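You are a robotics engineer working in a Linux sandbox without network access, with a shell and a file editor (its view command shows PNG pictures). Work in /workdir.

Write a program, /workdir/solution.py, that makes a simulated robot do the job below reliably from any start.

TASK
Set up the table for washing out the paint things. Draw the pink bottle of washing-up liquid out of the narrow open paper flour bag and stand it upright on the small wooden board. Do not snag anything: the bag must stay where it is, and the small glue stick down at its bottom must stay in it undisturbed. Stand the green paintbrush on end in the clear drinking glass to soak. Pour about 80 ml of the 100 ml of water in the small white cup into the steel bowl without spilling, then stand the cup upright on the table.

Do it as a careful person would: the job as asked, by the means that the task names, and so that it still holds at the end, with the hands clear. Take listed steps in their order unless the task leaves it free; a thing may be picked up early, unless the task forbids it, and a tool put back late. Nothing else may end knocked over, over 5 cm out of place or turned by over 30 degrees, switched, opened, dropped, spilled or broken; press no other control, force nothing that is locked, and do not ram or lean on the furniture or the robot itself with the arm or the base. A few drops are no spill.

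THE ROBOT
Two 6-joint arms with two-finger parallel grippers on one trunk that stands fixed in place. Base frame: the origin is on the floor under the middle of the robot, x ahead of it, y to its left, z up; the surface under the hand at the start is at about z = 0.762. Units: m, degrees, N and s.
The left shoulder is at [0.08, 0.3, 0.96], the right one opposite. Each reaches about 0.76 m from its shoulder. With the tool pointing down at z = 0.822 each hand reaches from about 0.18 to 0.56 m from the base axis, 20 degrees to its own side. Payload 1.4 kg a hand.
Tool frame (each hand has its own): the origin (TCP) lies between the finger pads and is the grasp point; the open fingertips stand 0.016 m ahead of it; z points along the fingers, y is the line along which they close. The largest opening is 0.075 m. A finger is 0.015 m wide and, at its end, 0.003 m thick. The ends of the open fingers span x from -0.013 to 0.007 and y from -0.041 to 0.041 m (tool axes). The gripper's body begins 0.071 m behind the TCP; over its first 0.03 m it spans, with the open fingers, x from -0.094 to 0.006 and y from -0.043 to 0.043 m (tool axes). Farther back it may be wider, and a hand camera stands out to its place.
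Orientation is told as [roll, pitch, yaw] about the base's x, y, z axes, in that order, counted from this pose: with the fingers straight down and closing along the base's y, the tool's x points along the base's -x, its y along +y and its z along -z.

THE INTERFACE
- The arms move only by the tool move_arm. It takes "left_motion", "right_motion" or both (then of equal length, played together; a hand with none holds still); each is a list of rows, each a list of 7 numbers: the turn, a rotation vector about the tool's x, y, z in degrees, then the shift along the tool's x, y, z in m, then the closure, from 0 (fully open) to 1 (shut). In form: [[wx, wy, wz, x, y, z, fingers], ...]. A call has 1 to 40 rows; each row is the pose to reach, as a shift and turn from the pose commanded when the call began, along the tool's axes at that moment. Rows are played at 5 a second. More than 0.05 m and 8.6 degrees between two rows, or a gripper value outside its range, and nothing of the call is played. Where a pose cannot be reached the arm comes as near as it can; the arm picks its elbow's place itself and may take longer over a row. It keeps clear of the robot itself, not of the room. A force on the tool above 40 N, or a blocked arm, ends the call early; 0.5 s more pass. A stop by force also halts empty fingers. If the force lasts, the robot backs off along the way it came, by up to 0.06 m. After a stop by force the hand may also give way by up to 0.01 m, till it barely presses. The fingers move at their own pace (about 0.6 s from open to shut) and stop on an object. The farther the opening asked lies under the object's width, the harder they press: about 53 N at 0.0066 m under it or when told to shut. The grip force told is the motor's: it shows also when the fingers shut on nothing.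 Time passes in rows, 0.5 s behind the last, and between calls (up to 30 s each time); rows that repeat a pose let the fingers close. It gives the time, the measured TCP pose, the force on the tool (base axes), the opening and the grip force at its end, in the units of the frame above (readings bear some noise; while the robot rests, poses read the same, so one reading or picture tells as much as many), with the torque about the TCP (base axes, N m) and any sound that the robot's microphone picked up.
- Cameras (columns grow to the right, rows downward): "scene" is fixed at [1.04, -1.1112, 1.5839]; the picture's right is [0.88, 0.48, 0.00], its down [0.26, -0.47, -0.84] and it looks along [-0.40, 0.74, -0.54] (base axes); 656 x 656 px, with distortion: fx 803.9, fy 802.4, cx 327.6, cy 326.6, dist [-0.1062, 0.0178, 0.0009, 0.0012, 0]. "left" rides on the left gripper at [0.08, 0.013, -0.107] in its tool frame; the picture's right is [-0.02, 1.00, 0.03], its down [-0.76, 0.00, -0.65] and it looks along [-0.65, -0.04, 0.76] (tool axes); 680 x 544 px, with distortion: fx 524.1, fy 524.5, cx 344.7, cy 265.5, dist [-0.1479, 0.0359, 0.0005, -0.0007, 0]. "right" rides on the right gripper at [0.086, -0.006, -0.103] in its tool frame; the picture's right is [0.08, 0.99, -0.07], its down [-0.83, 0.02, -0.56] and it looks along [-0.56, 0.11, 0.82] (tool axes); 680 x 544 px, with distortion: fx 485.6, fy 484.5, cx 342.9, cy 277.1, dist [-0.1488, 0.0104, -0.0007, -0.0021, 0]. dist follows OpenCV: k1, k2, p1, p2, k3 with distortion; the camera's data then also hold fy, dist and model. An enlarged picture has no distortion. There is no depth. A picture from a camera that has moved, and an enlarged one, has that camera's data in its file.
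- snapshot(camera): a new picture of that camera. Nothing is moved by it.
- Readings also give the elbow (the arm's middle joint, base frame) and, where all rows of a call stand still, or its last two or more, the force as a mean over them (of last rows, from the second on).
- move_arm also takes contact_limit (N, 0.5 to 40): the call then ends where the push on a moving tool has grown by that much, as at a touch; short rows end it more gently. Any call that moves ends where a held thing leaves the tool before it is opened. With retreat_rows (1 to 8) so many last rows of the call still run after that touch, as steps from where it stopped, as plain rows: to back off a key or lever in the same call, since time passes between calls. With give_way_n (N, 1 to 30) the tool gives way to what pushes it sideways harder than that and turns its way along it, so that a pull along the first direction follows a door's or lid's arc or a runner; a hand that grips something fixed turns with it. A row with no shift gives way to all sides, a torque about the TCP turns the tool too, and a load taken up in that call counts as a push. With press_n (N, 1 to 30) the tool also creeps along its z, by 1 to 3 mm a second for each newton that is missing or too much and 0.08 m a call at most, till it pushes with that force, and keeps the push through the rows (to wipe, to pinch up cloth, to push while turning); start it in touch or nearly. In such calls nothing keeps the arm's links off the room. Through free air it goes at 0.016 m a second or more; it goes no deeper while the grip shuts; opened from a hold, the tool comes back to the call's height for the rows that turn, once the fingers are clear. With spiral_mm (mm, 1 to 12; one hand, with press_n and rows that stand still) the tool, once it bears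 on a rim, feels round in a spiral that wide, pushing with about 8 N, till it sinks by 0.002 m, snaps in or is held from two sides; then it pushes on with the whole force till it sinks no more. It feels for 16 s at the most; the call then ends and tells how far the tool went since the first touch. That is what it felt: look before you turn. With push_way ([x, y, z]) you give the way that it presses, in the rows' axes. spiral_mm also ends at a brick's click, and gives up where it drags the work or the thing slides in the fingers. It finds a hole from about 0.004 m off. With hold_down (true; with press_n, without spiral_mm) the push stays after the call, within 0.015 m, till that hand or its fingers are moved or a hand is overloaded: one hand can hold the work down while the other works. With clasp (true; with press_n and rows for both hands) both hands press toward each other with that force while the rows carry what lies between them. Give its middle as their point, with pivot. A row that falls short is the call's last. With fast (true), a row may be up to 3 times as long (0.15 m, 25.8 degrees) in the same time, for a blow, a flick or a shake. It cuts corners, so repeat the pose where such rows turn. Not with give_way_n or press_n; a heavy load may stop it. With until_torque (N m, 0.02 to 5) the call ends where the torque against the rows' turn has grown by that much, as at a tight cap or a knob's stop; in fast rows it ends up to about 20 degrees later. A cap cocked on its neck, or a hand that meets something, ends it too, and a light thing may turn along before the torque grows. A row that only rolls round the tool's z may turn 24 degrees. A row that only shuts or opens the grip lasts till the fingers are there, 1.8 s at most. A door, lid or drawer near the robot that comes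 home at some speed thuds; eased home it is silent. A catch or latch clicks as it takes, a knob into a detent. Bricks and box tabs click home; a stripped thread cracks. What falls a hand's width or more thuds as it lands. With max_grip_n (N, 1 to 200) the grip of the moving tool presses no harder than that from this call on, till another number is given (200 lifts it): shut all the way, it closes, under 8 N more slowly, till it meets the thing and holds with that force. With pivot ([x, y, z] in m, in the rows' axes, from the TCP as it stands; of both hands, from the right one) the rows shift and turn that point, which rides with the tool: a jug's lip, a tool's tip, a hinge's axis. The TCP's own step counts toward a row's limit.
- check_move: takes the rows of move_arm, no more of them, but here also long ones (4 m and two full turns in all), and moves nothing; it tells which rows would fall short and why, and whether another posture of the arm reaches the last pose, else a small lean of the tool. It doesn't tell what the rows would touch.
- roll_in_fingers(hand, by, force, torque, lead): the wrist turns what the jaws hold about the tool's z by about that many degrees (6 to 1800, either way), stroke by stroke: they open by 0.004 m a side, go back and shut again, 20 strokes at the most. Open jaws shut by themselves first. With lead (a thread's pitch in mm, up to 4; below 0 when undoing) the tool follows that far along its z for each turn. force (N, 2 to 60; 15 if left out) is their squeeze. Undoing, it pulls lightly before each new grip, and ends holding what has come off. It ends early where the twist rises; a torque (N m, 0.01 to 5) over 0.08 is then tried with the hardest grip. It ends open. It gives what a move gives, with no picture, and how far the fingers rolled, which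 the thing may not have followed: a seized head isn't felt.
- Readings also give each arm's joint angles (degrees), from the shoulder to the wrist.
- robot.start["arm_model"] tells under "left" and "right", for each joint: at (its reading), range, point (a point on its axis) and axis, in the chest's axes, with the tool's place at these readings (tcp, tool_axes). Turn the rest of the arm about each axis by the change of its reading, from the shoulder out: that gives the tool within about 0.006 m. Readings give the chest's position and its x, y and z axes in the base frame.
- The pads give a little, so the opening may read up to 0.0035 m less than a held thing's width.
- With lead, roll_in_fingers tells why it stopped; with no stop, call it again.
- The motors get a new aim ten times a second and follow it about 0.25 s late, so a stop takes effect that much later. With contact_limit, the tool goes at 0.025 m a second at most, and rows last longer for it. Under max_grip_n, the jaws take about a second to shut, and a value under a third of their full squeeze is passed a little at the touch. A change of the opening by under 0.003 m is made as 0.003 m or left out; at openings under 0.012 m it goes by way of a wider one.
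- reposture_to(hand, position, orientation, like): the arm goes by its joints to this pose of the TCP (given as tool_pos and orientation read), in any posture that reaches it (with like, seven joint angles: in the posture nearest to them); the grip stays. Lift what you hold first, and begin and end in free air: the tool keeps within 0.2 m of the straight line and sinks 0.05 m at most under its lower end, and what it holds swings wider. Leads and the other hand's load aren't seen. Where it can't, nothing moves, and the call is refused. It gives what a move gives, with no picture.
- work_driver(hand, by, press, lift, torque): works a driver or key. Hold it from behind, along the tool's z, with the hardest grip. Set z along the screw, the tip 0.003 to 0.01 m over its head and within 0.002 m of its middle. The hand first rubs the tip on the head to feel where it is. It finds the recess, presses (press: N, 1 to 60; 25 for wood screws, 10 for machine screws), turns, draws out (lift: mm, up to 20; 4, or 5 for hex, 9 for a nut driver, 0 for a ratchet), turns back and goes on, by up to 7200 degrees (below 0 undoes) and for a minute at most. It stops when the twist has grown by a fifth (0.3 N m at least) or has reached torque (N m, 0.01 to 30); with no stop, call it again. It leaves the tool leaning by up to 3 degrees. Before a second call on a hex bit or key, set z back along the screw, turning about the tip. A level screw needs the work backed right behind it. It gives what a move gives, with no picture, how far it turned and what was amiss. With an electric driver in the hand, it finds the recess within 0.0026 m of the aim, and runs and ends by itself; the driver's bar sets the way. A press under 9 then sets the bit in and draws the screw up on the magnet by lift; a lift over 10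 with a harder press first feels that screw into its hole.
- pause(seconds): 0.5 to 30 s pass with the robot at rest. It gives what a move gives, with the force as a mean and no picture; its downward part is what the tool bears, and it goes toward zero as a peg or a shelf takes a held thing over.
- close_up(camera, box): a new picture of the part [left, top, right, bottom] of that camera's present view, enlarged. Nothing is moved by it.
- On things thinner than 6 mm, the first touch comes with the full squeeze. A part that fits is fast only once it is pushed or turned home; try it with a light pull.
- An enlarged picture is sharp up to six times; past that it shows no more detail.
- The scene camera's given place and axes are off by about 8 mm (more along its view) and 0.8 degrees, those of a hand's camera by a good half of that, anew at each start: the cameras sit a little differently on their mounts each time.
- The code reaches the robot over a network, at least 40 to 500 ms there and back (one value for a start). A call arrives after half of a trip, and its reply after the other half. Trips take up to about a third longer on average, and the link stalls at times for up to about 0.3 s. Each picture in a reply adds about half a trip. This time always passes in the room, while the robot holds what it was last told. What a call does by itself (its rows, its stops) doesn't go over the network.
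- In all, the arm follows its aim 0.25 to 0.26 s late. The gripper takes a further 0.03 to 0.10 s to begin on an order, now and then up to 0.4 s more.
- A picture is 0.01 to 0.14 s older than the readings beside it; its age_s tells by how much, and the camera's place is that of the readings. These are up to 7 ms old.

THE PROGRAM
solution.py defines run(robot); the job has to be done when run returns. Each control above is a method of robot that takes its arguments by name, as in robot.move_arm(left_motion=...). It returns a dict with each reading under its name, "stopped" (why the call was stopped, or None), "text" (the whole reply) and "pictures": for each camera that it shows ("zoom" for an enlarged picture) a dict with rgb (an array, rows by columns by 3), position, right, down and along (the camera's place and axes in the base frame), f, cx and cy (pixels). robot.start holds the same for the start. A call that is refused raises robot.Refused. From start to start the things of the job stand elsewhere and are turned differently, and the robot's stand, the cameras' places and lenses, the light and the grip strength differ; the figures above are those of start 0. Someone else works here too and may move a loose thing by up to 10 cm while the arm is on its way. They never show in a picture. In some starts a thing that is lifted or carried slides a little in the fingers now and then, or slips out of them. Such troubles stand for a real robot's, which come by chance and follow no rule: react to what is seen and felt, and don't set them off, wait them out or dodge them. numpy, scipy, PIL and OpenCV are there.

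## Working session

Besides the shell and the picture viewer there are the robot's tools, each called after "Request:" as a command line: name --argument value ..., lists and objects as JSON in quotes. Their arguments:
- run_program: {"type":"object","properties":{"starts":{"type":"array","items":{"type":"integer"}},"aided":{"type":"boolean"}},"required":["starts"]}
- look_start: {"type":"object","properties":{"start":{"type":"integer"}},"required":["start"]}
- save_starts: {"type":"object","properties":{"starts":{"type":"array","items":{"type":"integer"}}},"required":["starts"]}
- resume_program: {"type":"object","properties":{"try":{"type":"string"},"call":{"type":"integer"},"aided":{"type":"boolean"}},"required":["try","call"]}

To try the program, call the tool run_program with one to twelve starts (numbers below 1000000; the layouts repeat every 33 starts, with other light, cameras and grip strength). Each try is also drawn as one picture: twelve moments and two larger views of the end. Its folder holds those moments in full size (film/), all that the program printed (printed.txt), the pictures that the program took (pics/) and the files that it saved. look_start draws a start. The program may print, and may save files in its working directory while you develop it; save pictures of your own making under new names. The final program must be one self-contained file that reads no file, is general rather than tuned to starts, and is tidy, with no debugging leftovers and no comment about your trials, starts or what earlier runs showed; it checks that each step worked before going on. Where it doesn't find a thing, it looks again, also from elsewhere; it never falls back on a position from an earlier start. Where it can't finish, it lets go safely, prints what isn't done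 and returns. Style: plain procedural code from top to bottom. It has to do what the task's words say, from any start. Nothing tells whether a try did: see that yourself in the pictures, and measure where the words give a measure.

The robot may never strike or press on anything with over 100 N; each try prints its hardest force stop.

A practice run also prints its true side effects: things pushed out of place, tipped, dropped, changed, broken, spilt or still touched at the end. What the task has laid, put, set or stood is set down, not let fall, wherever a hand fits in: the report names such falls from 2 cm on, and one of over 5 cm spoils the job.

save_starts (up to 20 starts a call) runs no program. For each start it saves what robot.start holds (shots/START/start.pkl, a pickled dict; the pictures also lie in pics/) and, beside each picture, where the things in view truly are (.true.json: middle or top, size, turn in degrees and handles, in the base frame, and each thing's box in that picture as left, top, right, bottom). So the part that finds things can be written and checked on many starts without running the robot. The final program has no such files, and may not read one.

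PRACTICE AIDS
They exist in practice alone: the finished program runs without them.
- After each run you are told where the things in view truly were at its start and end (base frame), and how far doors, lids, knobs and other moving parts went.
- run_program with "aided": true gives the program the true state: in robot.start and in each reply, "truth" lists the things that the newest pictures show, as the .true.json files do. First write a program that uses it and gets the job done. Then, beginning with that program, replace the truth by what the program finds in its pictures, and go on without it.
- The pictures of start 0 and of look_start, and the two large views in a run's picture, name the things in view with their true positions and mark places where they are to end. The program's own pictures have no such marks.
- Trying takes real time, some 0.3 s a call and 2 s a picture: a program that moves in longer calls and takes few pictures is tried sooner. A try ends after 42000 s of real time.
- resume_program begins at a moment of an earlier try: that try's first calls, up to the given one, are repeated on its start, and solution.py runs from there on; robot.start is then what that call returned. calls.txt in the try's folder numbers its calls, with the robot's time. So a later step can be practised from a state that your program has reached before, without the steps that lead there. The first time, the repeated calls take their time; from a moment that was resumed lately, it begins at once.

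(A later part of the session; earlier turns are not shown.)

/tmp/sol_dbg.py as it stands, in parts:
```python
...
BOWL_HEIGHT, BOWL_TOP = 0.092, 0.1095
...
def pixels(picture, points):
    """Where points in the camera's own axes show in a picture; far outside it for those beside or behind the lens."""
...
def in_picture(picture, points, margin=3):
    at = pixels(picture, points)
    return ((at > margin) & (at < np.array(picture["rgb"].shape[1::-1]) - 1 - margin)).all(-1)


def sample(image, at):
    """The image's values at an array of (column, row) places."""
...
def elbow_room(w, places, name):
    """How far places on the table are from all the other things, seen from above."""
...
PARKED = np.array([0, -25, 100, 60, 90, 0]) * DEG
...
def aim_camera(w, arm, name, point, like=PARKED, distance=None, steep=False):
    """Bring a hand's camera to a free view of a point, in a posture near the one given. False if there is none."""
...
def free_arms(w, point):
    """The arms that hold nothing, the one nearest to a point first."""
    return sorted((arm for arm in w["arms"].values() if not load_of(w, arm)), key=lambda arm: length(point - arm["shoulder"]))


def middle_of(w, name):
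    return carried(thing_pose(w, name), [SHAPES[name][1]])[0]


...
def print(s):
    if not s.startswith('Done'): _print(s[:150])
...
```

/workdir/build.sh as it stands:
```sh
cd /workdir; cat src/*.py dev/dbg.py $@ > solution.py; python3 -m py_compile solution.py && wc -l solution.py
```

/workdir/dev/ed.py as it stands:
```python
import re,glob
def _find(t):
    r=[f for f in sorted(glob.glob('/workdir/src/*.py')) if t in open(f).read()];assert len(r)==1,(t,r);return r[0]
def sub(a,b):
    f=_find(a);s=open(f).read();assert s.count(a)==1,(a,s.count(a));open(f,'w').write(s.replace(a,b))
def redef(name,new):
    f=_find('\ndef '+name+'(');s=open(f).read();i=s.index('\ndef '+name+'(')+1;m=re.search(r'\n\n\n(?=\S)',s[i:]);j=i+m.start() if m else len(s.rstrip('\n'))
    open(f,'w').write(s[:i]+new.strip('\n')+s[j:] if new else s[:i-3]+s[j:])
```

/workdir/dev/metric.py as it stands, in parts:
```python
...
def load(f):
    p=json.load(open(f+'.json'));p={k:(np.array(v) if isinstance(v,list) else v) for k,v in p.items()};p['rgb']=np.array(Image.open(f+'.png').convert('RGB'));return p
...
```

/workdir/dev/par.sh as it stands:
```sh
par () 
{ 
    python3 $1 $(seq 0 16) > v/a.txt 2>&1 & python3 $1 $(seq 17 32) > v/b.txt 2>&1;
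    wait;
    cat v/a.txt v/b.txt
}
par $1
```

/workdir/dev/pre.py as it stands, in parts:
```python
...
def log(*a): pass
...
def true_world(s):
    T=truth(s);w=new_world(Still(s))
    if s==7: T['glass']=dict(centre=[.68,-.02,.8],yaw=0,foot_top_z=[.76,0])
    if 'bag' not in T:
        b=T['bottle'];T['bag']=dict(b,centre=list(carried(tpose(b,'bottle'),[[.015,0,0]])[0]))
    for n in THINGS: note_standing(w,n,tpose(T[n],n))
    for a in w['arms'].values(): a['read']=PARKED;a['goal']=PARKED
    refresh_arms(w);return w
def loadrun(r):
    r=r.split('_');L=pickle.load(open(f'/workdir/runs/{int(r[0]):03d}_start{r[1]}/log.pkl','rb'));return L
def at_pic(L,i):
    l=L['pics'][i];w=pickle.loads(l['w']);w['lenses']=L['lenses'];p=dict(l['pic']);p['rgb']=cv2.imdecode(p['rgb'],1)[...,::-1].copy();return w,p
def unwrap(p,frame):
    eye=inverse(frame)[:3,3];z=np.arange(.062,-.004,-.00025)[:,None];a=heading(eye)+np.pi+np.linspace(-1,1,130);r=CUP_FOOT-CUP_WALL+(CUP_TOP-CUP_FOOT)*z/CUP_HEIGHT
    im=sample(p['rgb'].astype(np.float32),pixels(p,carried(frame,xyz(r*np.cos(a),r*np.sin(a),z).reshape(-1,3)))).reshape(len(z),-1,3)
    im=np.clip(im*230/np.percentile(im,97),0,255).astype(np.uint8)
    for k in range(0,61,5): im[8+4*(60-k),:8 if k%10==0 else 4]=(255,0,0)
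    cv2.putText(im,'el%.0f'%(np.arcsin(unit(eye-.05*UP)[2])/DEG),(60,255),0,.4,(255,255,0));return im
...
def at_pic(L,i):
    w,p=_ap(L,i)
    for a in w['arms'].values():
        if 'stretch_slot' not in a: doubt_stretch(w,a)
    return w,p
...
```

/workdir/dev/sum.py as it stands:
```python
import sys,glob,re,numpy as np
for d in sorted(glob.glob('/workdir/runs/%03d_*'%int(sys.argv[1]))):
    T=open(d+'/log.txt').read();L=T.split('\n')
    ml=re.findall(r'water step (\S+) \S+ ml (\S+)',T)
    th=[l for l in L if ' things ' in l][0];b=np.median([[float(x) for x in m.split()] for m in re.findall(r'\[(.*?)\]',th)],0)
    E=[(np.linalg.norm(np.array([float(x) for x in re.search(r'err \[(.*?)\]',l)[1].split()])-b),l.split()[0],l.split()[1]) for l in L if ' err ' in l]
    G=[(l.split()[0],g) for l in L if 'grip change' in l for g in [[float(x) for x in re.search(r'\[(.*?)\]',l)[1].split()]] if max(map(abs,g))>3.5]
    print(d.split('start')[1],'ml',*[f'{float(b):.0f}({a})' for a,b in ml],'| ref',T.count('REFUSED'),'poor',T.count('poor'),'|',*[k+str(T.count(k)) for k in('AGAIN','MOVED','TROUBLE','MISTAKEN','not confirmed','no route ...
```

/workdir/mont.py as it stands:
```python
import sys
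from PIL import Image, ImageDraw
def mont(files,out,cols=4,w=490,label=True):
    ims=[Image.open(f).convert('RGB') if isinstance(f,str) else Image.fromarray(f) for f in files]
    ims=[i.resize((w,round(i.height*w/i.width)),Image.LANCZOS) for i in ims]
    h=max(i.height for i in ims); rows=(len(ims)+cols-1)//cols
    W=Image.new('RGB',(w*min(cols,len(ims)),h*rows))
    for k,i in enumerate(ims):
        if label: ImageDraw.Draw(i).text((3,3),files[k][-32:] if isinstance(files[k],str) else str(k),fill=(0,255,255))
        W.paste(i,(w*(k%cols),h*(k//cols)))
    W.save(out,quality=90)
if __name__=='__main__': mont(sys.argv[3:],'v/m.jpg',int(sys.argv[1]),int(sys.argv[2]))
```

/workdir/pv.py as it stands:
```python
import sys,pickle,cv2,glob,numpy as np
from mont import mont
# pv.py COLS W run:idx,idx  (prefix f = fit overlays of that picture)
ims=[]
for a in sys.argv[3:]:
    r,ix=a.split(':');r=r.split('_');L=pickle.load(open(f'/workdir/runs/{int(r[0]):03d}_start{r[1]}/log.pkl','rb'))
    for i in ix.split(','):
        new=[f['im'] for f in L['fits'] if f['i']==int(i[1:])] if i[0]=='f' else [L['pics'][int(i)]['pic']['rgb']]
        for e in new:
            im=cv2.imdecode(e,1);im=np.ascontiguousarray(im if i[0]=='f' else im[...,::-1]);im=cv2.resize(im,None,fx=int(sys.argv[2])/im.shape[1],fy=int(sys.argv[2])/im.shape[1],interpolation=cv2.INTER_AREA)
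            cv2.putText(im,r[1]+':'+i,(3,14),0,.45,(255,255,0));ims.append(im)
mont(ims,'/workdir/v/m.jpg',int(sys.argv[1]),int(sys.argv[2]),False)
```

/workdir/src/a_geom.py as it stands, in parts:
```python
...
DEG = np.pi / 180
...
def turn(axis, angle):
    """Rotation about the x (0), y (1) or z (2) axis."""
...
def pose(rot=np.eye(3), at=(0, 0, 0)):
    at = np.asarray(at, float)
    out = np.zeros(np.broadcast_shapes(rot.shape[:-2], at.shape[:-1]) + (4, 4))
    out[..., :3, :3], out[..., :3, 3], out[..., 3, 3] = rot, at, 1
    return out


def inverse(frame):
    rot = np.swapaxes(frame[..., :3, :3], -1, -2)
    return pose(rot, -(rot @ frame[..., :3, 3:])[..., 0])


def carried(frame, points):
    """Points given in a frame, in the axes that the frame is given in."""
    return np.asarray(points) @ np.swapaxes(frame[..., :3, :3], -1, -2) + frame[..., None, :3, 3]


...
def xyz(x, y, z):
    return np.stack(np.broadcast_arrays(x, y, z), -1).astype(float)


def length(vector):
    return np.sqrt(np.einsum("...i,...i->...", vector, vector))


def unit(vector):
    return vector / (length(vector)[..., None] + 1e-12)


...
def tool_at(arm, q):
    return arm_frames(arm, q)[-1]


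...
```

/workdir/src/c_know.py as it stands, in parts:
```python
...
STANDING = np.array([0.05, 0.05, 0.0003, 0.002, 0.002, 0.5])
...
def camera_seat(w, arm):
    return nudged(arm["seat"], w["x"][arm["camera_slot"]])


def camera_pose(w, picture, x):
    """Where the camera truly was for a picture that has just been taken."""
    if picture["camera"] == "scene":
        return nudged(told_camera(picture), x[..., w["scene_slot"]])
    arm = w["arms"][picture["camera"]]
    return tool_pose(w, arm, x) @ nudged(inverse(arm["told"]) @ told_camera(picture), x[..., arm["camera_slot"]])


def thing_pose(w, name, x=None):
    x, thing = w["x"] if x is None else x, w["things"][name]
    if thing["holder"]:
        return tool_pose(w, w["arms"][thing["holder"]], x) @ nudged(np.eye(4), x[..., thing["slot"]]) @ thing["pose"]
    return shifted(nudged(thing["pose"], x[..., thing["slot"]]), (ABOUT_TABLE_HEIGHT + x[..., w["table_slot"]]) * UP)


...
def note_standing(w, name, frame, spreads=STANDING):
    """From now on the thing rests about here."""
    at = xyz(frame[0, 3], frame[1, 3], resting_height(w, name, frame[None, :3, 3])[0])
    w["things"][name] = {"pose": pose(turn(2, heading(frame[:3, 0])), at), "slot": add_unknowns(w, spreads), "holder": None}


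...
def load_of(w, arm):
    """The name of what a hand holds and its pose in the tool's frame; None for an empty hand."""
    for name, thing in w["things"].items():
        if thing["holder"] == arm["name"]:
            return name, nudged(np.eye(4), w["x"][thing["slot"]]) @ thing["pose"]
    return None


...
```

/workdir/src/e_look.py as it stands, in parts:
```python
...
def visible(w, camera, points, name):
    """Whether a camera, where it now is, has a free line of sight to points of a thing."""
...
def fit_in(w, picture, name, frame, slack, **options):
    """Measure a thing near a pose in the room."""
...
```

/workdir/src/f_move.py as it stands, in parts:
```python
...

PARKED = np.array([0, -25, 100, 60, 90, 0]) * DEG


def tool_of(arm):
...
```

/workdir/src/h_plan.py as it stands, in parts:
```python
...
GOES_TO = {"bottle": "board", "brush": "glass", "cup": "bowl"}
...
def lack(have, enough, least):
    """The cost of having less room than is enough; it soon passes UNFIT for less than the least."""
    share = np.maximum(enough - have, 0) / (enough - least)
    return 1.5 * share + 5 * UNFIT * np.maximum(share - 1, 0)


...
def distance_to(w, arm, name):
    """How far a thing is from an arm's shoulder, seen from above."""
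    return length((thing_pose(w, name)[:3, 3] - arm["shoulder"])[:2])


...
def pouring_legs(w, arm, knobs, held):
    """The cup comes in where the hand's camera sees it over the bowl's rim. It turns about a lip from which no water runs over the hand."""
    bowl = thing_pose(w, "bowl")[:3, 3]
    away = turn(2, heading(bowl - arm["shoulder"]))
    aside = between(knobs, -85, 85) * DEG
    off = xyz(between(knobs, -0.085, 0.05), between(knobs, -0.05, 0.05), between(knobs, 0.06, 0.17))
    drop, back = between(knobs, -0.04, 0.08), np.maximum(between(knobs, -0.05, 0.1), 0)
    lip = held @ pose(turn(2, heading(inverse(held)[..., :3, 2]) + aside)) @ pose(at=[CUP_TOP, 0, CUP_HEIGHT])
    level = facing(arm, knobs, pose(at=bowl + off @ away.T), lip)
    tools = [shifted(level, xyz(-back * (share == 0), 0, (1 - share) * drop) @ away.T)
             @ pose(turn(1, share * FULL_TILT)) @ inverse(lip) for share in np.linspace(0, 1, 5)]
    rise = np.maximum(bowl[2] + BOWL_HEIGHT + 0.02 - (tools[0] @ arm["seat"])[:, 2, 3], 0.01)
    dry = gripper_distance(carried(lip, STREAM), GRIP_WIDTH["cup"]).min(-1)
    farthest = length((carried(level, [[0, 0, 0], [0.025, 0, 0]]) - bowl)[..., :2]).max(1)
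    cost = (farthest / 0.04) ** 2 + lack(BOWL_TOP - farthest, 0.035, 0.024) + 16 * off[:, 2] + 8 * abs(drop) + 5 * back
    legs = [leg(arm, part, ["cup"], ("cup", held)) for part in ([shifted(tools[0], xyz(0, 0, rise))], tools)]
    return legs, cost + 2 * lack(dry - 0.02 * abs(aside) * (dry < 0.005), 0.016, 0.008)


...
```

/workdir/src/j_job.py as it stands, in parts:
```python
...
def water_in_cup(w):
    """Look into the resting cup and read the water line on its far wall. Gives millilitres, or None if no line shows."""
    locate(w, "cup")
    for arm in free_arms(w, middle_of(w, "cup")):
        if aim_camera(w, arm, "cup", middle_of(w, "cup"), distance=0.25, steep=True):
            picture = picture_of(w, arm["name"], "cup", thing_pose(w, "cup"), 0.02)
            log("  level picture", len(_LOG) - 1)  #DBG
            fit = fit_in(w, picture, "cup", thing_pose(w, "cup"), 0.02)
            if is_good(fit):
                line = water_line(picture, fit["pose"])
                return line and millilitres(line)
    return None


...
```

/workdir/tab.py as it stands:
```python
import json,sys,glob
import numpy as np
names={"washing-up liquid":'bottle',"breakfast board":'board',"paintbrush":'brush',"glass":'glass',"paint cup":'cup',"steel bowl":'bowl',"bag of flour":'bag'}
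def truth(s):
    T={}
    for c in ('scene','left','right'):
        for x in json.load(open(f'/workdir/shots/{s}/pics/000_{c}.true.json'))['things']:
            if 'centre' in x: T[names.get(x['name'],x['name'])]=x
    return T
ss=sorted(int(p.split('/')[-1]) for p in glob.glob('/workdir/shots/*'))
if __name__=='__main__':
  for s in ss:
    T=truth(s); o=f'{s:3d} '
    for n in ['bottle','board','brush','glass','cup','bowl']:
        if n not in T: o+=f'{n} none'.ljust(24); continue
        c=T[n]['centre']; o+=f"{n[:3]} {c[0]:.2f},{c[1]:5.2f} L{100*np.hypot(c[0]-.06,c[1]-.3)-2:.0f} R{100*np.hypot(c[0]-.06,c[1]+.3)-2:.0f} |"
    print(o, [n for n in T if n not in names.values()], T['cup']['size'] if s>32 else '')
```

```bash
cd /workdir && python3 - <<'E'
exec(open('dev/ed.py').read())
sub("lack(BOWL_TOP - farthest, 0.035, 0.024)","8 * lack(BOWL_TOP - farthest, 0.057, 0.024)")
E
grep -l MOVED runs/*/log.txt | while read f; do echo $f; grep MOVED $f | cut -c1-100; done | tail -30
cat > /tmp/d.py <<'E'
exec(open('/workdir/dev/pre.py').read())
import re
ims=[]
for s in (203,215,225,211,219):
    T=open(f'runs/029_start{s}/log.txt').read();i=int(re.findall(r'level picture (\d+)',T)[-1]);L=loadrun(f'29_{s}');w,p=at_pic(L,i)
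    e=camera_pose(w,p,w['x'])[:3,3]-middle_of(w,'cup');print(s,p['camera'],'el %.0f d %.2f'%(np.arcsin(unit(e)[2])/DEG,length(e)),w['arms'][p['camera']]['q']/DEG)
    fit=fit_in(w,p,'cup',thing_pose(w,'cup'),.02);ims+=[cv2.resize(p['rgb'],(264,264)),unwrap(p,fit['pose'])]
cv2.imwrite('v/m.jpg',np.hstack([cv2.resize(i,(i.shape[1],264)) for i in ims[:8]])[...,::-1])
E
python3 /tmp/d.py
```

```text
runs/011_start38/log.txt
288   MOVED cup None [13.7 -8.6 0.1]
runs/017_start60/log.txt
252   MOVED cup 0.24 [-17.8 -11.4 0.9]
203 right el 40 d 0.50 [ 11.76  10.06  80.    56.25  90.74 -27.47]
215 right el 38 d 0.57 [19.15  5.45 78.15 65.72 80.03 -0.06]
225 right el 38 d 0.58 [ 7.92  0.83 87.71 60.63 75.64 36.96]
211 right el 42 d 0.52 [  4.31  17.73  72.49  62.85 108.02 -43.32]
219 right el 44 d 0.41 [ 19.54  26.9   68.1   61.7   97.47 -35.76]
```

View /workdir/v/m.jpg

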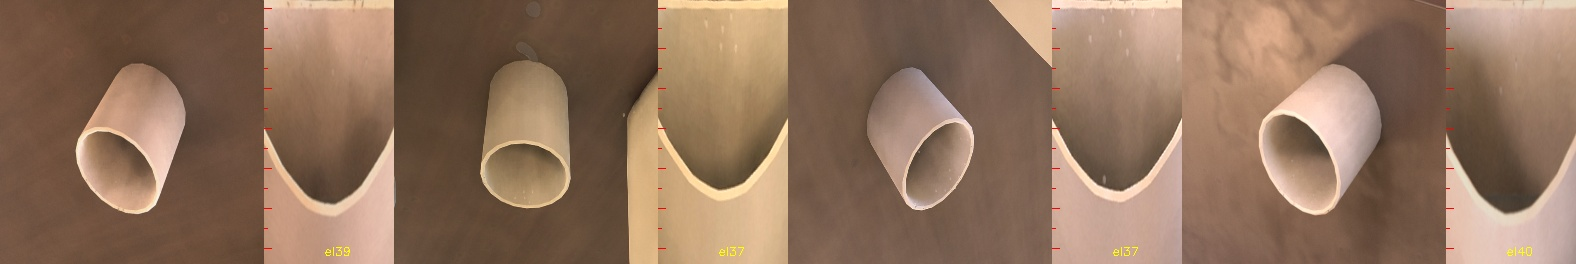

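```bash
cd /workdir && cat > /tmp/e.py <<'E'
exec(open('/workdir/dev/pre.py').read())
def travel(w,arm,q,pace=1): arm['got']=q
for s in map(int,sys.argv[1:]):
    w=true_world(s);note_standing(w,'bottle',thing_pose(w,'board'));del w['things']['brush'];m=middle_of(w,'cup');arm=free_arms(w,m)[0];o='%2d %.2f'%(s,distance_to(w,arm,'cup'))
    for like in (PARKED,np.array([0,10,80,65,90,0])*DEG,np.array([0,25,65,70,90,0])*DEG):
        if aim_camera(w,arm,'cup',m,like,.25,True):
            e=(tool_at(arm,arm['got'])@camera_seat(w,arm))[:3,3]-m;o+=' | el %.0f d %.2f'%(np.arcsin(unit(e)[2])/DEG,length(e))
        else: o+=' | none'
    print(o)
E
bash dev/par.sh /tmp/e.py | sort -k2 -n
```

```text
11 0.28 | el 57 d 0.29 | el 58 d 0.24 | el 60 d 0.25
14 0.28 | el 57 d 0.28 | el 61 d 0.25 | el 59 d 0.28
25 0.28 | el 58 d 0.28 | el 59 d 0.24 | el 55 d 0.26
 3 0.31 | el 56 d 0.35 | el 58 d 0.27 | el 59 d 0.24
19 0.31 | el 58 d 0.30 | el 59 d 0.25 | el 58 d 0.23
26 0.32 | el 58 d 0.24 | el 58 d 0.29 | el 58 d 0.27
 2 0.35 | el 58 d 0.31 | el 58 d 0.28 | el 59 d 0.25
 8 0.36 | el 57 d 0.36 | el 58 d 0.25 | el 59 d 0.26
15 0.36 | el 57 d 0.32 | el 59 d 0.29 | el 58 d 0.26
20 0.37 | el 58 d 0.28 | el 58 d 0.30 | el 59 d 0.27
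24 0.37 | el 58 d 0.33 | el 58 d 0.26 | el 59 d 0.30
32 0.37 | el 59 d 0.29 | el 57 d 0.26 | el 57 d 0.25
10 0.38 | el 57 d 0.38 | el 59 d 0.30 | el 57 d 0.24
22 0.38 | el 59 d 0.31 | el 57 d 0.25 | el 58 d 0.25
30 0.38 | el 56 d 0.32 | el 57 d 0.29 | el 60 d 0.25
28 0.39 | el 56 d 0.39 | el 58 d 0.30 | el 57 d 0.30
 4 0.40 | el 56 d 0.38 | el 58 d 0.24 | el 58 d 0.23
 7 0.45 | el 57 d 0.42 | el 59 d 0.26 | el 59 d 0.29
12 0.48 | el 54 d 0.37 | el 59 d 0.30 | el 57 d 0.25
29 0.52 | el 50 d 0.45 | el 58 d 0.33 | el 56 d 0.28
 9 0.61 | el 44 d 0.53 | el 50 d 0.48 | el 48 d 0.38
23 0.61 | el 45 d 0.57 | el 55 d 0.46 | el 51 d 0.41
 0 0.62 | el 43 d 0.54 | el 52 d 0.48 | el 53 d 0.50
16 0.65 | el 40 d 0.56 | el 46 d 0.51 | el 49 d 0.43
18 0.65 | el 43 d 0.59 | el 51 d 0.48 | el 42 d 0.36
21 0.65 | el 42 d 0.59 | el 51 d 0.48 | el 45 d 0.37
 1 0.66 | el 43 d 0.46 | el 47 d 0.33 | el 51 d 0.51
31 0.67 | el 41 d 0.53 | el 45 d 0.49 | el 44 d 0.44
 6 0.68 | el 39 d 0.62 | el 45 d 0.45 | el 46 d 0.46
27 0.68 | none | none | none
13 0.73 | el 34 d 0.58 | el 41 d 0.49 | el 45 d 0.55
17 0.76 | el 34 d 0.64 | el 38 d 0.58 | el 40 d 0.51
 5 0.77 | el 35 d 0.66 | el 43 d 0.54 | el 37 d 0.44
```

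```bash
cd /workdir && python3 - <<'E'
exec(open('dev/ed.py').read())
sub('middle_of(w, "cup"), distance=0.25, steep=True)','middle_of(w, "cup"), STOOPED, 0.25, steep=True)')
sub('PARKED = np.array([0, -25, 100, 60, 90, 0]) * DEG\n','PARKED = np.array([0, -25, 100, 60, 90, 0]) * DEG\nSTOOPED = np.array([0, 15, 75, 65, 90, 0]) * DEG\n')
E
cat > dev/mover.py <<'E'
import pickle,glob,numpy as np,sys
n=0
for f in sorted(glob.glob('/workdir/runs/%s*/log.pkl'%(sys.argv[1] if sys.argv[1:] else ''))):
    try: L=pickle.load(open(f,'rb'));P=L['pics'];M=L['moves']
    except Exception: continue
    n+=1;last={}
    for i,p in enumerate(P):
        for k,t in (p.get('truth') or {}).items():
            if k not in('bottle','board','brush','glass','cup','bowl','bag'): continue
            c=np.array(t['centre'])
            if k in last and np.linalg.norm((c-last[k][0])[:2])>.012:
                t0,t1=last[k][1],p['t']
                ms=[m for m in M if t0-12<=m['t']<=t1]
                near=min([np.linalg.norm((m['told'][:3,3]-x)[:2])+max(0,m['told'][2,3]-x[2]-.13) for m in ms for x in (c,last[k][0])] or [9])
                if near>(.16 if k=='bowl' else .11): print(f.split('/')[3],k,'%.0f-%.0f'%(t0,t1),np.round(1000*(c-last[k][0])),'near %.2f'%near)
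            last[k]=(c,p['t'])
print(n)
E
python3 dev/mover.py
```

```text
008_start18 bowl 250-264 [16. 27.  5.] near 0.20
017_start65 bag 176-192 [-11.  -8.   0.] near 0.13
109
```

```bash
cd /workdir && cat > dev/fakemove.py <<'E'

_FAKED=set();_BLIND=[0]
def _fake(w,n):
    if n in _FAKED: return False
    _FAKED.add(n);f=thing_pose(w,n);d=w['dice'];r=np.random.default_rng(int(1e6*abs(w['x'][0])))
    P=f[:3,3]+turn(2,r.uniform(0,7,200))[...,0]*r.uniform(.04,.1,(200,1))
    need=dict(bowl=.12,board=.1,brush=.08).get(n,.06)
    reach=np.min([length((P-a['shoulder'])[:,:2]) for a in w['arms'].values()],0)
    P=P[(elbow_room(w,P,n)>need)&(reach<.66)&(reach>.33)]
    if not len(P): return False
    log('FAKE',n,1000*(P[0]-f[:3,3]));note_standing(w,n,pose(turn(2,r.uniform(-.4,.4))@f[:3,:3],P[0]),STANDING*[.03,.03,1,1,1,.03]);return True
_pt=plan_taking;_pu=plan_using;_lc=look_closely
def plan_taking(w,n):
    _BLIND[0]=n in('cup','brush') and _fake(w,n);return _pt(w,n)
def look_closely(*a):
    if not _BLIND[0]: _lc(*a)
def plan_using(w,arm):
    _fake(w,GOES_TO[load_of(w,arm)[0]]);return _pu(w,arm)
E
bash build.sh dev/fakemove.py
```

```text
2113 solution.py
```

Request:
run_program --starts '[199,200,202,205,208,213]' --aided true

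```text
start 199: the program ran to its end; ended at 404 s after 328 calls; force stops 0; side effects: none; picture: runs/030_start199/film.png
truly, at the start (base frame, m): washing-up liquid middle [0.65, -0.477, 0.873], turned -132.0 degrees; breakfast board middle [0.642, -0.22, 0.764], turned 172.0 degrees; paintbrush middle [0.406, -0.374, 0.764], turned -82.0 degrees; glass top [0.145, -0.771, 0.767], turned -19.0 degrees; paint cup middle [0.581, -0.707, 0.788], turned -37.0 degrees; steel bowl middle [0.348, -0.827, 0.804], turned -26.0 degrees; glass middle [0.145, -0.771, 0.806], turned -19.0 degrees
truly, at the end (base frame, m): washing-up liquid middle [0.646, -0.218, 0.882], turned -110.0 degrees; breakfast board middle [0.642, -0.22, 0.764], turned 172.0 degrees; paintbrush middle [0.149, -0.799, 0.857], turned 99.0 degrees; paint cup middle [0.58, -0.707, 0.788], turned -53.0 degrees; steel bowl middle [0.348, -0.826, 0.804], turned -27.0 degrees

start 200: the program ran to its end; ended at 806 s after 673 calls; force stops 0; side effects: none; picture: runs/030_start200/film.png
truly, at the start (base frame, m): washing-up liquid middle [0.526, 0.145, 0.874], turned -90.0 degrees; breakfast board middle [0.578, 0.301, 0.765], turned 111.0 degrees; paintbrush middle [0.449, 0.008, 0.765], turned 141.0 degrees; glass top [0.671, 0.029, 0.768], turned 31.0 degrees; paint cup middle [0.403, -0.367, 0.789], turned -49.0 degrees; steel bowl middle [0.645, -0.173, 0.805], turned -105.0 degrees; bag of flour middle [0.526, 0.13, 0.853], turned -90.0 degrees; glass middle [0.671, 0.029, 0.807], turned 31.0 degrees
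truly, at the end (base frame, m): washing-up liquid middle [0.581, 0.299, 0.883], turned -75.0 degrees; breakfast board middle [0.578, 0.301, 0.765], turned 111.0 degrees; paintbrush middle [0.701, 0.026, 0.858], turned -6.0 degrees; glass top [0.671, 0.029, 0.768], turned 31.0 degrees; paint cup middle [0.405, -0.366, 0.789], turned -57.0 degrees; steel bowl middle [0.645, -0.173, 0.805], turned -105.0 degrees; wall table top [1.612, 0.073, 0.759], turned -86.0 degrees; bag of flour middle [0.526, 0.13, 0.853], turned -90.0 degrees
Trouble: the brush can't be brought to its place in this grip.
Trouble: the brush isn't seen standing in the glass.
Trouble: no way was found to take and use the brush.
Trouble: the brush is no longer where it was.
Trouble: no way was found to take and use the brush.
Trouble: the brush is no longer where it was.
Trouble: the brush was not found.
NOT done: standing the brush in the glass.

start 202: the program ran to its end; ended at 392 s after 326 calls; force stops 0; side effects: none; picture: runs/030_start202/film.png
truly, at the start (base frame, m): washing-up liquid middle [0.624, 0.035, 0.881], turned -90.0 degrees; breakfast board middle [0.667, 0.303, 0.772], turned 26.0 degrees; paintbrush middle [0.412, -0.149, 0.772], turned -30.0 degrees; paint cup middle [0.4, -0.514, 0.796], turned 147.0 degrees; steel bowl middle [0.508, -0.33, 0.812], turned -5.0 degrees; glass middle [0.583, -0.106, 0.814], turned 149.0 degrees; bag of flour middle [0.624, 0.02, 0.86], turned -90.0 degrees
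truly, at the end (base frame, m): washing-up liquid middle [0.669, 0.302, 0.89], turned -63.0 degrees; breakfast board middle [0.667, 0.303, 0.772], turned 26.0 degrees; paintbrush middle [0.612, -0.103, 0.865], turned -172.0 degrees; paint cup middle [0.401, -0.516, 0.796], turned 146.0 degrees; steel bowl middle [0.508, -0.33, 0.812], turned -4.0 degrees; wall table top [1.614, 0.01, 0.766], turned -86.0 degrees; glass middle [0.583, -0.106, 0.814], turned 149.0 degrees

start 205: the program ran to its end; ended at 405 s after 317 calls; force stops 0; side effects: none; picture: runs/030_start205/film.png
truly, at the start (base frame, m): washing-up liquid middle [0.604, 0.158, 0.873], turned -83.0 degrees; breakfast board middle [0.59, 0.369, 0.764], turned -72.0 degrees; paintbrush middle [0.423, -0.068, 0.764], turned -75.0 degrees; glass top [0.744, 0.013, 0.767], turned 8.0 degrees; paint cup middle [0.51, -0.279, 0.788], turned -87.0 degrees; steel bowl middle [0.721, -0.243, 0.804], turned 57.0 degrees; bag of flour middle [0.606, 0.143, 0.852], turned -83.0 degrees
truly, at the end (base frame, m): washing-up liquid middle [0.591, 0.37, 0.883], turned -63.0 degrees; breakfast board middle [0.59, 0.369, 0.764], turned -72.0 degrees; paintbrush middle [0.767, -0.007, 0.867], turned 130.0 degrees; glass top [0.744, 0.013, 0.767], turned 8.0 degrees; paint cup middle [0.511, -0.278, 0.788], turned -116.0 degrees; steel bowl middle [0.72, -0.242, 0.804], turned 58.0 degrees; wall table top [1.424, 0.179, 0.758], turned -79.0 degrees; bag of flour middle [0.606, 0.143, 0.852], turned -83.0 degrees

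start 208: the program ran to its end; ended at 868 s after 899 calls; force stops 0; side effects: none; picture: runs/030_start208/film.png
truly, at the start (base frame, m): washing-up liquid middle [0.616, 0.069, 0.87], turned -96.0 degrees; breakfast board middle [0.461, 0.277, 0.76], turned 117.0 degrees; paintbrush middle [0.448, 0.05, 0.761], turned -63.0 degrees; glass top [0.673, -0.102, 0.763], turned -89.0 degrees; paint cup middle [0.435, -0.303, 0.784], turned -141.0 degrees; steel bowl middle [0.653, -0.326, 0.8], turned -26.0 degrees; bag of flour middle [0.615, 0.054, 0.848], turned -96.0 degrees; glass middle [0.673, -0.102, 0.802], turned -89.0 degrees
truly, at the end (base frame, m): washing-up liquid middle [0.428, 0.262, 0.879], turned -65.0 degrees; breakfast board middle [0.461, 0.277, 0.76], turned 117.0 degrees; paintbrush middle [0.702, -0.091, 0.855], turned -152.0 degrees; glass top [0.673, -0.102, 0.763], turned -89.0 degrees; paint cup middle [0.435, -0.304, 0.784], turned -160.0 degrees; steel bowl middle [0.69, -0.336, 0.8], turned -25.0 degrees; wall table top [1.402, -0.085, 0.754], turned -92.0 degrees
Trouble: the board is no longer where it was.
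Trouble: the board was not found.
Trouble: the board is no longer where it was.
Trouble: the board was not found.
Trouble: the board was not found.
Trouble: the board is no longer where it was.
Trouble: the board was not found.
NOT done: standing the bottle on the board.

start 213: the program ran to its end; ended at 508 s after 400 calls; force stops 0; side effects: none; picture: runs/030_start213/film.png
truly, at the start (base frame, m): washing-up liquid middle [0.576, -0.01, 0.877], turned -93.0 degrees; breakfast board middle [0.539, 0.202, 0.768], turned 86.0 degrees; paintbrush middle [0.4, -0.054, 0.768], turned -104.0 degrees; glass top [0.645, -0.201, 0.771], turned 94.0 degrees; paint cup middle [0.419, -0.347, 0.792], turned -143.0 degrees; steel bowl middle [0.659, -0.421, 0.808], turned 25.0 degrees; glass middle [0.645, -0.201, 0.81], turned 94.0 degrees; bag of flour middle [0.575, -0.025, 0.856], turned -93.0 degrees
truly, at the end (base frame, m): washing-up liquid middle [0.539, 0.2, 0.886], turned -61.0 degrees; breakfast board middle [0.539, 0.202, 0.768], turned 86.0 degrees; paintbrush middle [0.674, -0.205, 0.861], turned 176.0 degrees; glass top [0.645, -0.201, 0.771], turned 94.0 degrees; paint cup middle [0.422, -0.347, 0.792], turned -140.0 degrees; steel bowl middle [0.662, -0.419, 0.808], turned 22.0 degrees; wall table top [1.565, -0.048, 0.762], turned -89.0 degrees
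Trouble: the bottle can't be brought to its place in this grip.
```

```bash
cd /workdir && python3 dev/sum.py 30; ./lg 30_208 75 135 all | cut -c1-130; ./lg 30_208 135 900 | grep -v "grip change\|things\|==" | cut -c1-150
```

```text
199 ml 99(0.22) 20(0.23) | ref 0 poor 25 | AGAIN3 MOVED2 not confirmed5 | err 106:grip:9 102:grip:8 | slides
200 ml 99(0.19) 18(0.18) | ref 7 poor 171 | AGAIN2 MOVED2 TROUBLE7 not confirmed6 | err 200:grip:54 200:grip:53 | slides
202 ml 99(0.18) 18(0.17) | ref 6 poor 28 | AGAIN3 MOVED2 not confirmed5 | err 109:down:3 359:grip:3 | slides 323:-1,-0,-4
205 ml 99(0.20) 19(0.18) | ref 1 poor 20 | AGAIN3 MOVED2 not confirmed5 | err 390:down:4 286:at:4 | slides
208 ml 99(0.23) 19(0.14) | ref 31 poor 263 | AGAIN2 MOVED2 TROUBLE7 MISTAKEN1 not confirmed8 | err 812:grip:7 110:grip:5 | slides 812:-2,4,1
213 ml 99(0.17) 22(0.13) | ref 6 poor 38 | AGAIN3 MOVED2 TROUBLE1 not confirmed8 | err 178:draw:6 205:down:6 | slides
 76 extra weight 0.55
 80 draw off [ 0. -0.2 4.6 0.6 -0.9 0. ] gap 30.1 #33 err [-2.5 -0.6 1. ] tilt 1 1 bag [0.615, 0.054, 0.848] 0
 84 draw off [-0.1 -1. 0.2 -0.4 0.4 0. ] gap 30.1 #34 err [-1.6 -0.8 1.2] tilt 1 0 bag [0.615, 0.054, 0.848] 0
 86 draw off [-0.7 0.1 -1.1 -0.2 0.1 0.2] gap 29.9 #35 err [-2.4 -1.4 1.5] tilt 1 0 bag [0.615, 0.054, 0.848] 0
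 88 draw off [-0.8 0.9 0.7 -0.1 0. 0.2] gap 29.9 #36 err [-2. -0.3 5.9] tilt 1 0 bag [0.615, 0.054, 0.848] 0
 90 draw off [-0.1 2.3 -2. -0.4 0.4 0.2] gap 29.9 #37 err [-1.4 -0.2 5.7] tilt 1 0 bag [0.615, 0.054, 0.848] 0
 92 . 38 right bottle poor 0.37
 92 grip change [-0. 0. 0.] off [ 0.4 0.5 -4. -0.3 0.2 -0.1] gap 29.9 #39 err [-1.7 -0.9 5.8] tilt 1 0 bag [0.615, 0.054, 0.848] 0
 92 . 40 scene bowl 0.86 misfit 0 
 92 . 40 scene cup 0.86 misfit 1 
 92 . 40 scene glass 0.62 misfit 6 
 92 . 40 scene brush 0.74 misfit 2 
 92 . 41 scene bag 0.55 misfit 1 
 92 FAKE board [-37.2 -19.3 0. ]
104 . 42 left board poor 0.13
104 not confirmed: board {'right': 'hidden', 'scene': 'hidden', 'left': 'gone'}
104 . 45 scene board none
104 . 46 scene board poor 0.08
104 . 47 scene board none
104 . 48 scene board poor 0.34
104 . 50 left board poor 0.27
104 . 51 left board poor 0.37
104 . 52 left board poor 0.14
104 . 53 left board poor 0.01
104 TROUBLE bottle_onto_board the board is no longer where it was
110 . 54 right bottle poor 0.37
110 grip change [-0. 0. 0.] off [ 0.3 0.5 -0.3 0.1 -0.1 0. ] gap 29.9 #55 err [-0.4 -0.4 6. ] tilt 1 0 bag [0.615, 0.054, 0.848] 0
126 down off [ 1.3 2.9 18.7 2.8 -1.6 0.1] gap 29.9 #56 err [-0.6 2.9 6.1] tilt 1 3 bag [0.615, 0.054, 0.848] 0
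134 . 58 scene board poor 0.40
134 . 59 scene board poor 0.39
134 . 60 scene board poor 0.23
134 . 61 scene board poor 0.32
188 TROUBLE bottle_onto_board the board was not found
234 not confirmed: board {'scene': 'gone', 'left': 'gone', 'right': 'unclear'}
234 TROUBLE bottle_onto_board the board is no longer where it was
310 TROUBLE bottle_onto_board the board was not found
377 TROUBLE bottle_onto_board the board was not found
422 not confirmed: board {'scene': 'gone', 'left': 'gone', 'right': 'gone'}
422 TROUBLE bottle_onto_board the board is no longer where it was
492 TROUBLE bottle_onto_board the board was not found
560 FAKE brush [-5.1 64.9 0. ]
560 plan brush right 3.11 direct [ 55.7 72. 41.7 48.8 92.5 -67.2]
571 not confirmed: brush {'right': 'unclear', 'scene': 'gone', 'left': 'gone'}
571 MOVED brush 0.47 [ 5.5 -64.8 0. ]
585 plan brush right 2.37 direct [ 50. 70.2 43.5 58. 88.2 -67.1]
618 at grip off [ 4.4 5. 4.7 0.9 -0.8 -0.2] gap 40.0 #496 err [-0.5 1.1 0.9] tilt 0 0
626 lifted off [ 1.8 1.4 3.5 0.5 -0.4 -0.3] gap 11.0 #497 err [-1.2 0.2 2.9] tilt 14 1
626 FAKE glass [-55.6 -25. 0. ]
637 not confirmed: glass {'right': 'hidden', 'scene': 'gone', 'left': 'gone'}
637 AGAIN False glass [56.4 25.3 -0.1]
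654 leaning off [ 0.9 1.3 2.3 0. -0.5 0.1] gap 11.0 #519 err [-1. 2.7 1.5] tilt 77 77
690 MISTAKEN bottle [409.3 293.1 755.5]
700 level picture 552
700 water step 0.23 43.75 ml 99.15
708 FAKE cup [34.2 24. 0. ]
708 plan cup right 3.18 direct [ 7. 30.1 132.4 -24.5 105.8 16.5]
718 not confirmed: cup {'right': 'gone', 'scene': 'gone', 'left': 'unclear'}
718 MOVED cup 0.47 [-35.6 -23. 0.1]
730 plan cup right 3.28 direct [ -8.6 26.7 144.5 -36.5 67.5 -20.3]
749 at grip off [ 0.5 0.1 -0.7 0.2 0.2 0.3] gap 74.7 #574 err [-1.9 1.1 1.5] tilt 0 0
755 extra weight 0.37
758 lifted off [-0.3 -0.5 0.4 0.1 -0.1 -0. ] gap 59.9 #575 err [-0.3 1.2 0.6] tilt 1 0
762 low 6 [52.9 -4.9 1. ]
762 FAKE bowl [-59.1 -5.4 0. ]
777 not confirmed: bowl {'right': 'hidden', 'scene': 'gone', 'left': 'unclear'}
777 AGAIN False bowl [96.2 -4.3 -0.1]
792 pour psi -48 lip [ -8.1 11.4 134.1] 107.76 grip [ 0.7 0.7 19.8] pitch 40
823 poured 66.6 off [ 1. -0.8 2.3 -0.2 -0.4 -0.1] gap 59.2 #613 err [-1.1 0.1 3.8] tilt 66 66
852 down off [ 0.2 -0.8 3.1 -0. -0.9 -0. ] gap 59.2 #625 err [-1.3 1.7 1.6] tilt 1 1
862 level picture 627
862 water step 0.14 12.75 ml 18.75
868 end; pictures 628 moves 270 cpu 172.15
```

```bash
cd /workdir && ./lg 30_200 100 420 | grep -v "grip change\|things" | cut -c1-150; grep -B28 "isn't seen standing" runs/030_start200/log.txt | cut -c1-100 | sed 's/  */ /g'
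```

```text
110 not confirmed: board {'left': 'hidden', 'scene': 'gone', 'right': 'unclear'}
110 AGAIN False board [ 16.6 -86.9 0. ]
129 down off [ 0.9 -1.4 1.8 -0.3 -0.8 -0.2] gap 29.7 #52 err [-0.7 -0.5 -1. ] tilt 1 1 bag [0.526, 0.13, 0.853] 0
141 == brush_into_glass
141 FAKE brush [-15. -93.7 0. ]
141 plan brush right 2.04 direct [ 26.1 47.9 84.8 42.5 105.8 71.1]
154 not confirmed: brush {'right': 'unclear', 'scene': 'unclear', 'left': 'gone'}
154 MOVED brush 0.47 [57.6 63. -0.1]
167 plan brush right 2.33 direct [ 49. 61.7 64.6 52.7 108.3 -92.2]
191 at grip off [ 0.2 1.2 3.2 0.2 -0.3 -0. ] gap 40.0 #73 err [ 40. -31.4 0.8] tilt 0 0
200 lifted off [-0.5 -1. -2.4 -0.4 0. -0. ] gap 11.7 #74 err [ 40.7 -31.3 1.3] tilt 1 0
200 FAKE glass [ 9.5 56. 0. ]
200 TROUBLE brush_into_glass the brush can't be brought to its place in this grip
214 down off [ 0.8 0.7 3.5 0.1 -0.2 -0.1] gap 11.7 #83 err [ 41.4 -32.8 2.4] tilt 1 0
227 == brush_into_glass
227 plan brush right 2.66 direct [ 48.6 60.8 65.2 52.4 105.6 -92.2]
255 at grip off [-2. 0.2 3.1 -0.2 0.2 0.3] gap 39.6 #96 err [ 39.8 -32.6 0.9] tilt 13 0
264 lifted off [-0.1 0. -1.7 -0.3 0.1 0.3] gap 11.4 #97 err [ 40. -32. 1.2] tilt 17 0
296 leaning off [ 0.5 1.3 -0.1 -0.1 -0.2 0.3] gap 11.2 #108 err [-10.3 9.2 -51.5] tilt 88 83
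311 TROUBLE brush_into_glass the brush isn't seen standing in the glass
371 == brush_into_glass
386 TROUBLE brush_into_glass no way was found to take and use the brush
386 == brush_into_glass
396 not confirmed: brush {'scene': 'gone', 'right': 'unclear', 'left': 'gone'}
396 TROUBLE brush_into_glass the brush is no longer where it was
241 . 92 right glass 0.73 misfit 0 
241 . 92 right brush 0.82 misfit 0 
245 . 93 right brush 0.86 misfit 0 
247 . 94 right brush 0.85 misfit 0 
253 . 95 right brush 0.84 misfit 1 
255 at grip off [-2. 0.2 3.1 -0.2 0.2 0.3] gap 39.6 #96 err [ 39.8 -32.6 0.9] tilt 13 0
264 lifted off [-0.1 0. -1.7 -0.3 0.1 0.3] gap 11.4 #97 err [ 40. -32. 1.2] tilt 17 0
264 . 98 right brush 0.75 misfit 0 
264 . 99 scene brush 0.65 misfit 0 
264 grip change [-0.7 1.1 -0.5] off [-0.1 0. -1.7 -0.3 0.1 0.3] gap 11.4 #100 err [ 39.6 -31.8 -
264 . 101 scene bowl 0.85 misfit 1 
264 . 101 scene board 0.77 misfit 2 
264 . 101 scene cup 0.86 misfit 2 
264 . 101 scene bottle 0.64 misfit 0 
264 . 101 scene glass 0.71 misfit 9 
264 . 101 scene brush poor 0.51
264 . 102 scene bag 0.66 misfit 3 
280 . 103 scene glass 0.77 misfit 2 
280 . 104 right brush 0.75 misfit 0 
280 . 105 scene brush 0.69 misfit 0 
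280 . 106 left brush 0.79 misfit 2 
280 grip change [1.2 0.2 0.3] off [ 0.1 -1.1 1.3 0.1 -0.1 -0.4] gap 11.2 #107 err [ -1.3 0.7 -50.
296 leaning off [ 0.5 1.3 -0.1 -0.1 -0.2 0.3] gap 11.2 #108 err [-10.3 9.2 -51.5] tilt 88 83
307 . 109 scene glass 0.64 misfit 6 
311 . 110 left bowl 0.82 misfit 1 
311 . 110 left brush poor 0.11
311 . 112 scene brush poor 0.37
311 . 112 left brush poor 0.14
311 TROUBLE brush_into_glass the brush isn't seen standing in the glass
```

```bash
cd /workdir && python3 pv.py 3 480 30_208:42,44,49 && cp v/m.jpg v/m1.jpg; ./lg 30_200 154 154 all
```

```text
154 . 61 left brush poor 0.00
154 not confirmed: brush {'right': 'unclear', 'scene': 'unclear', 'left': 'gone'}
154 . 63 right brush 0.86 misfit 0 
154 MOVED brush 0.47 [57.6 63. -0.1]
```

View /workdir/v/m1.jpg

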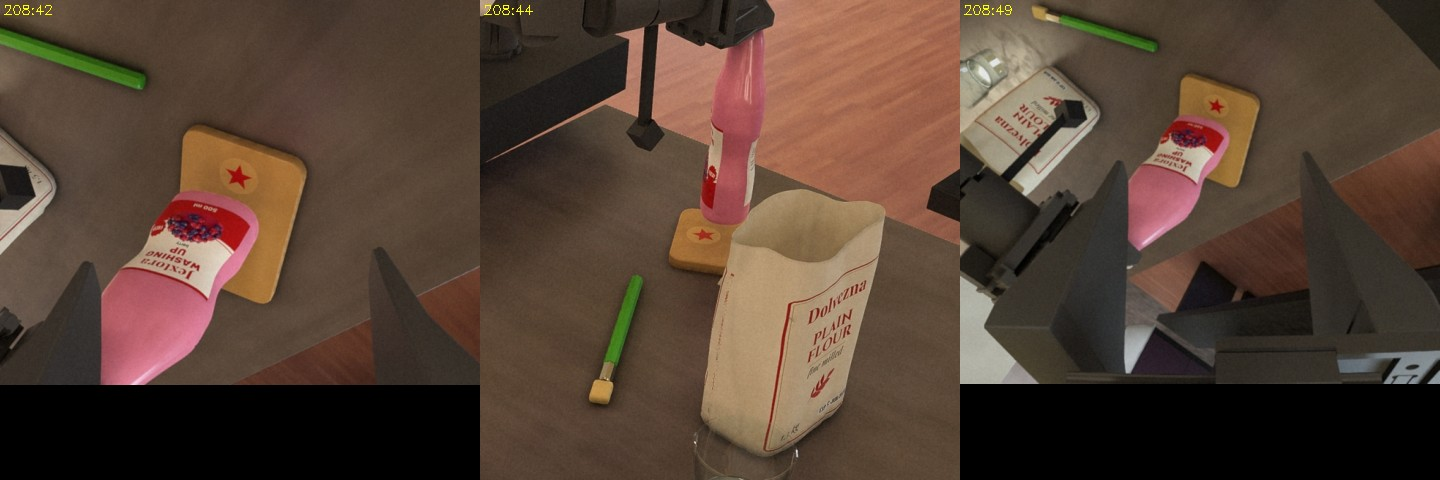

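```bash
cd /workdir && cat > /tmp/f.py <<'E'
exec(open('/workdir/dev/pre.py').read())
import re
def ends(w,picture,frame):
    both = np.array([frame, frame @ pose(turn(2, np.pi), [-0.051, 0, 0])])
    spots = xyz(np.linspace(0.056, 0.096, 14), np.array([0, -0.018, 0.018])[:, None], 0).reshape(-1, 3)
    pts=carried(inverse(camera_pose(w, picture, w["x"])) @ both, spots)
    on, left, right = sample(picture["rgb"].astype(np.float32), pixels(picture,pts)).reshape(2, 3, -1, 3).swapaxes(0, 1)
    vis=(in_picture(picture,pts)&visible(w,picture['camera'],carried(both,spots),'brush')).mean(1)
    return np.minimum(length(on - left), length(on - right)).mean(1),vis
for d in sorted(glob.glob('runs/029_*')+glob.glob('runs/030_*')):
    T=open(d+'/log.txt').read();r=d[5:8]+'_'+d.split('start')[1];L=loadrun(r);o=[]
    for m in re.finditer(r'plan brush (\w+).*?\. (\d+) \1 brush 0',T,re.S):
        w,p=at_pic(L,int(m[2]))
        if 'brush' not in w['things']: continue
        s,v=ends(w,p,thing_pose(w,'brush'));o.append('%.0f/%.0f v%.1f/%.1f'%(*s,*v))
    print(r,' | '.join(o[:4]))
E
python3 /tmp/f.py
```

```text
029_198 103/5 v1.0/0.7 | 92/12 v1.0/1.0 | 110/4 v0.9/1.0
029_203 49/6 v1.0/1.0
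029_206 135/4 v0.7/0.0
029_207 94/6 v1.0/0.5
029_210 116/52 v1.0/0.0 | 70/8 v0.9/0.6
029_211 17/11 v0.0/1.0
029_215 62/9 v0.3/1.0
029_218 64/4 v0.4/1.0
029_219 87/4 v1.0/1.0
029_225 123/5 v1.0/1.0
029_227 108/10 v1.0/1.0 | 75/4 v1.0/0.9
029_229 119/15 v0.7/0.9
030_199 58/5 v0.6/1.0
030_200 3/51 v0.0/1.0 | 3/137 v1.0/1.0 | 3/88 v1.0/1.0
030_202 100/9 v1.0/0.9
030_205 112/7 v0.9/1.0
030_208 69/11 v0.6/1.0
030_213 101/11 v0.5/1.0
```

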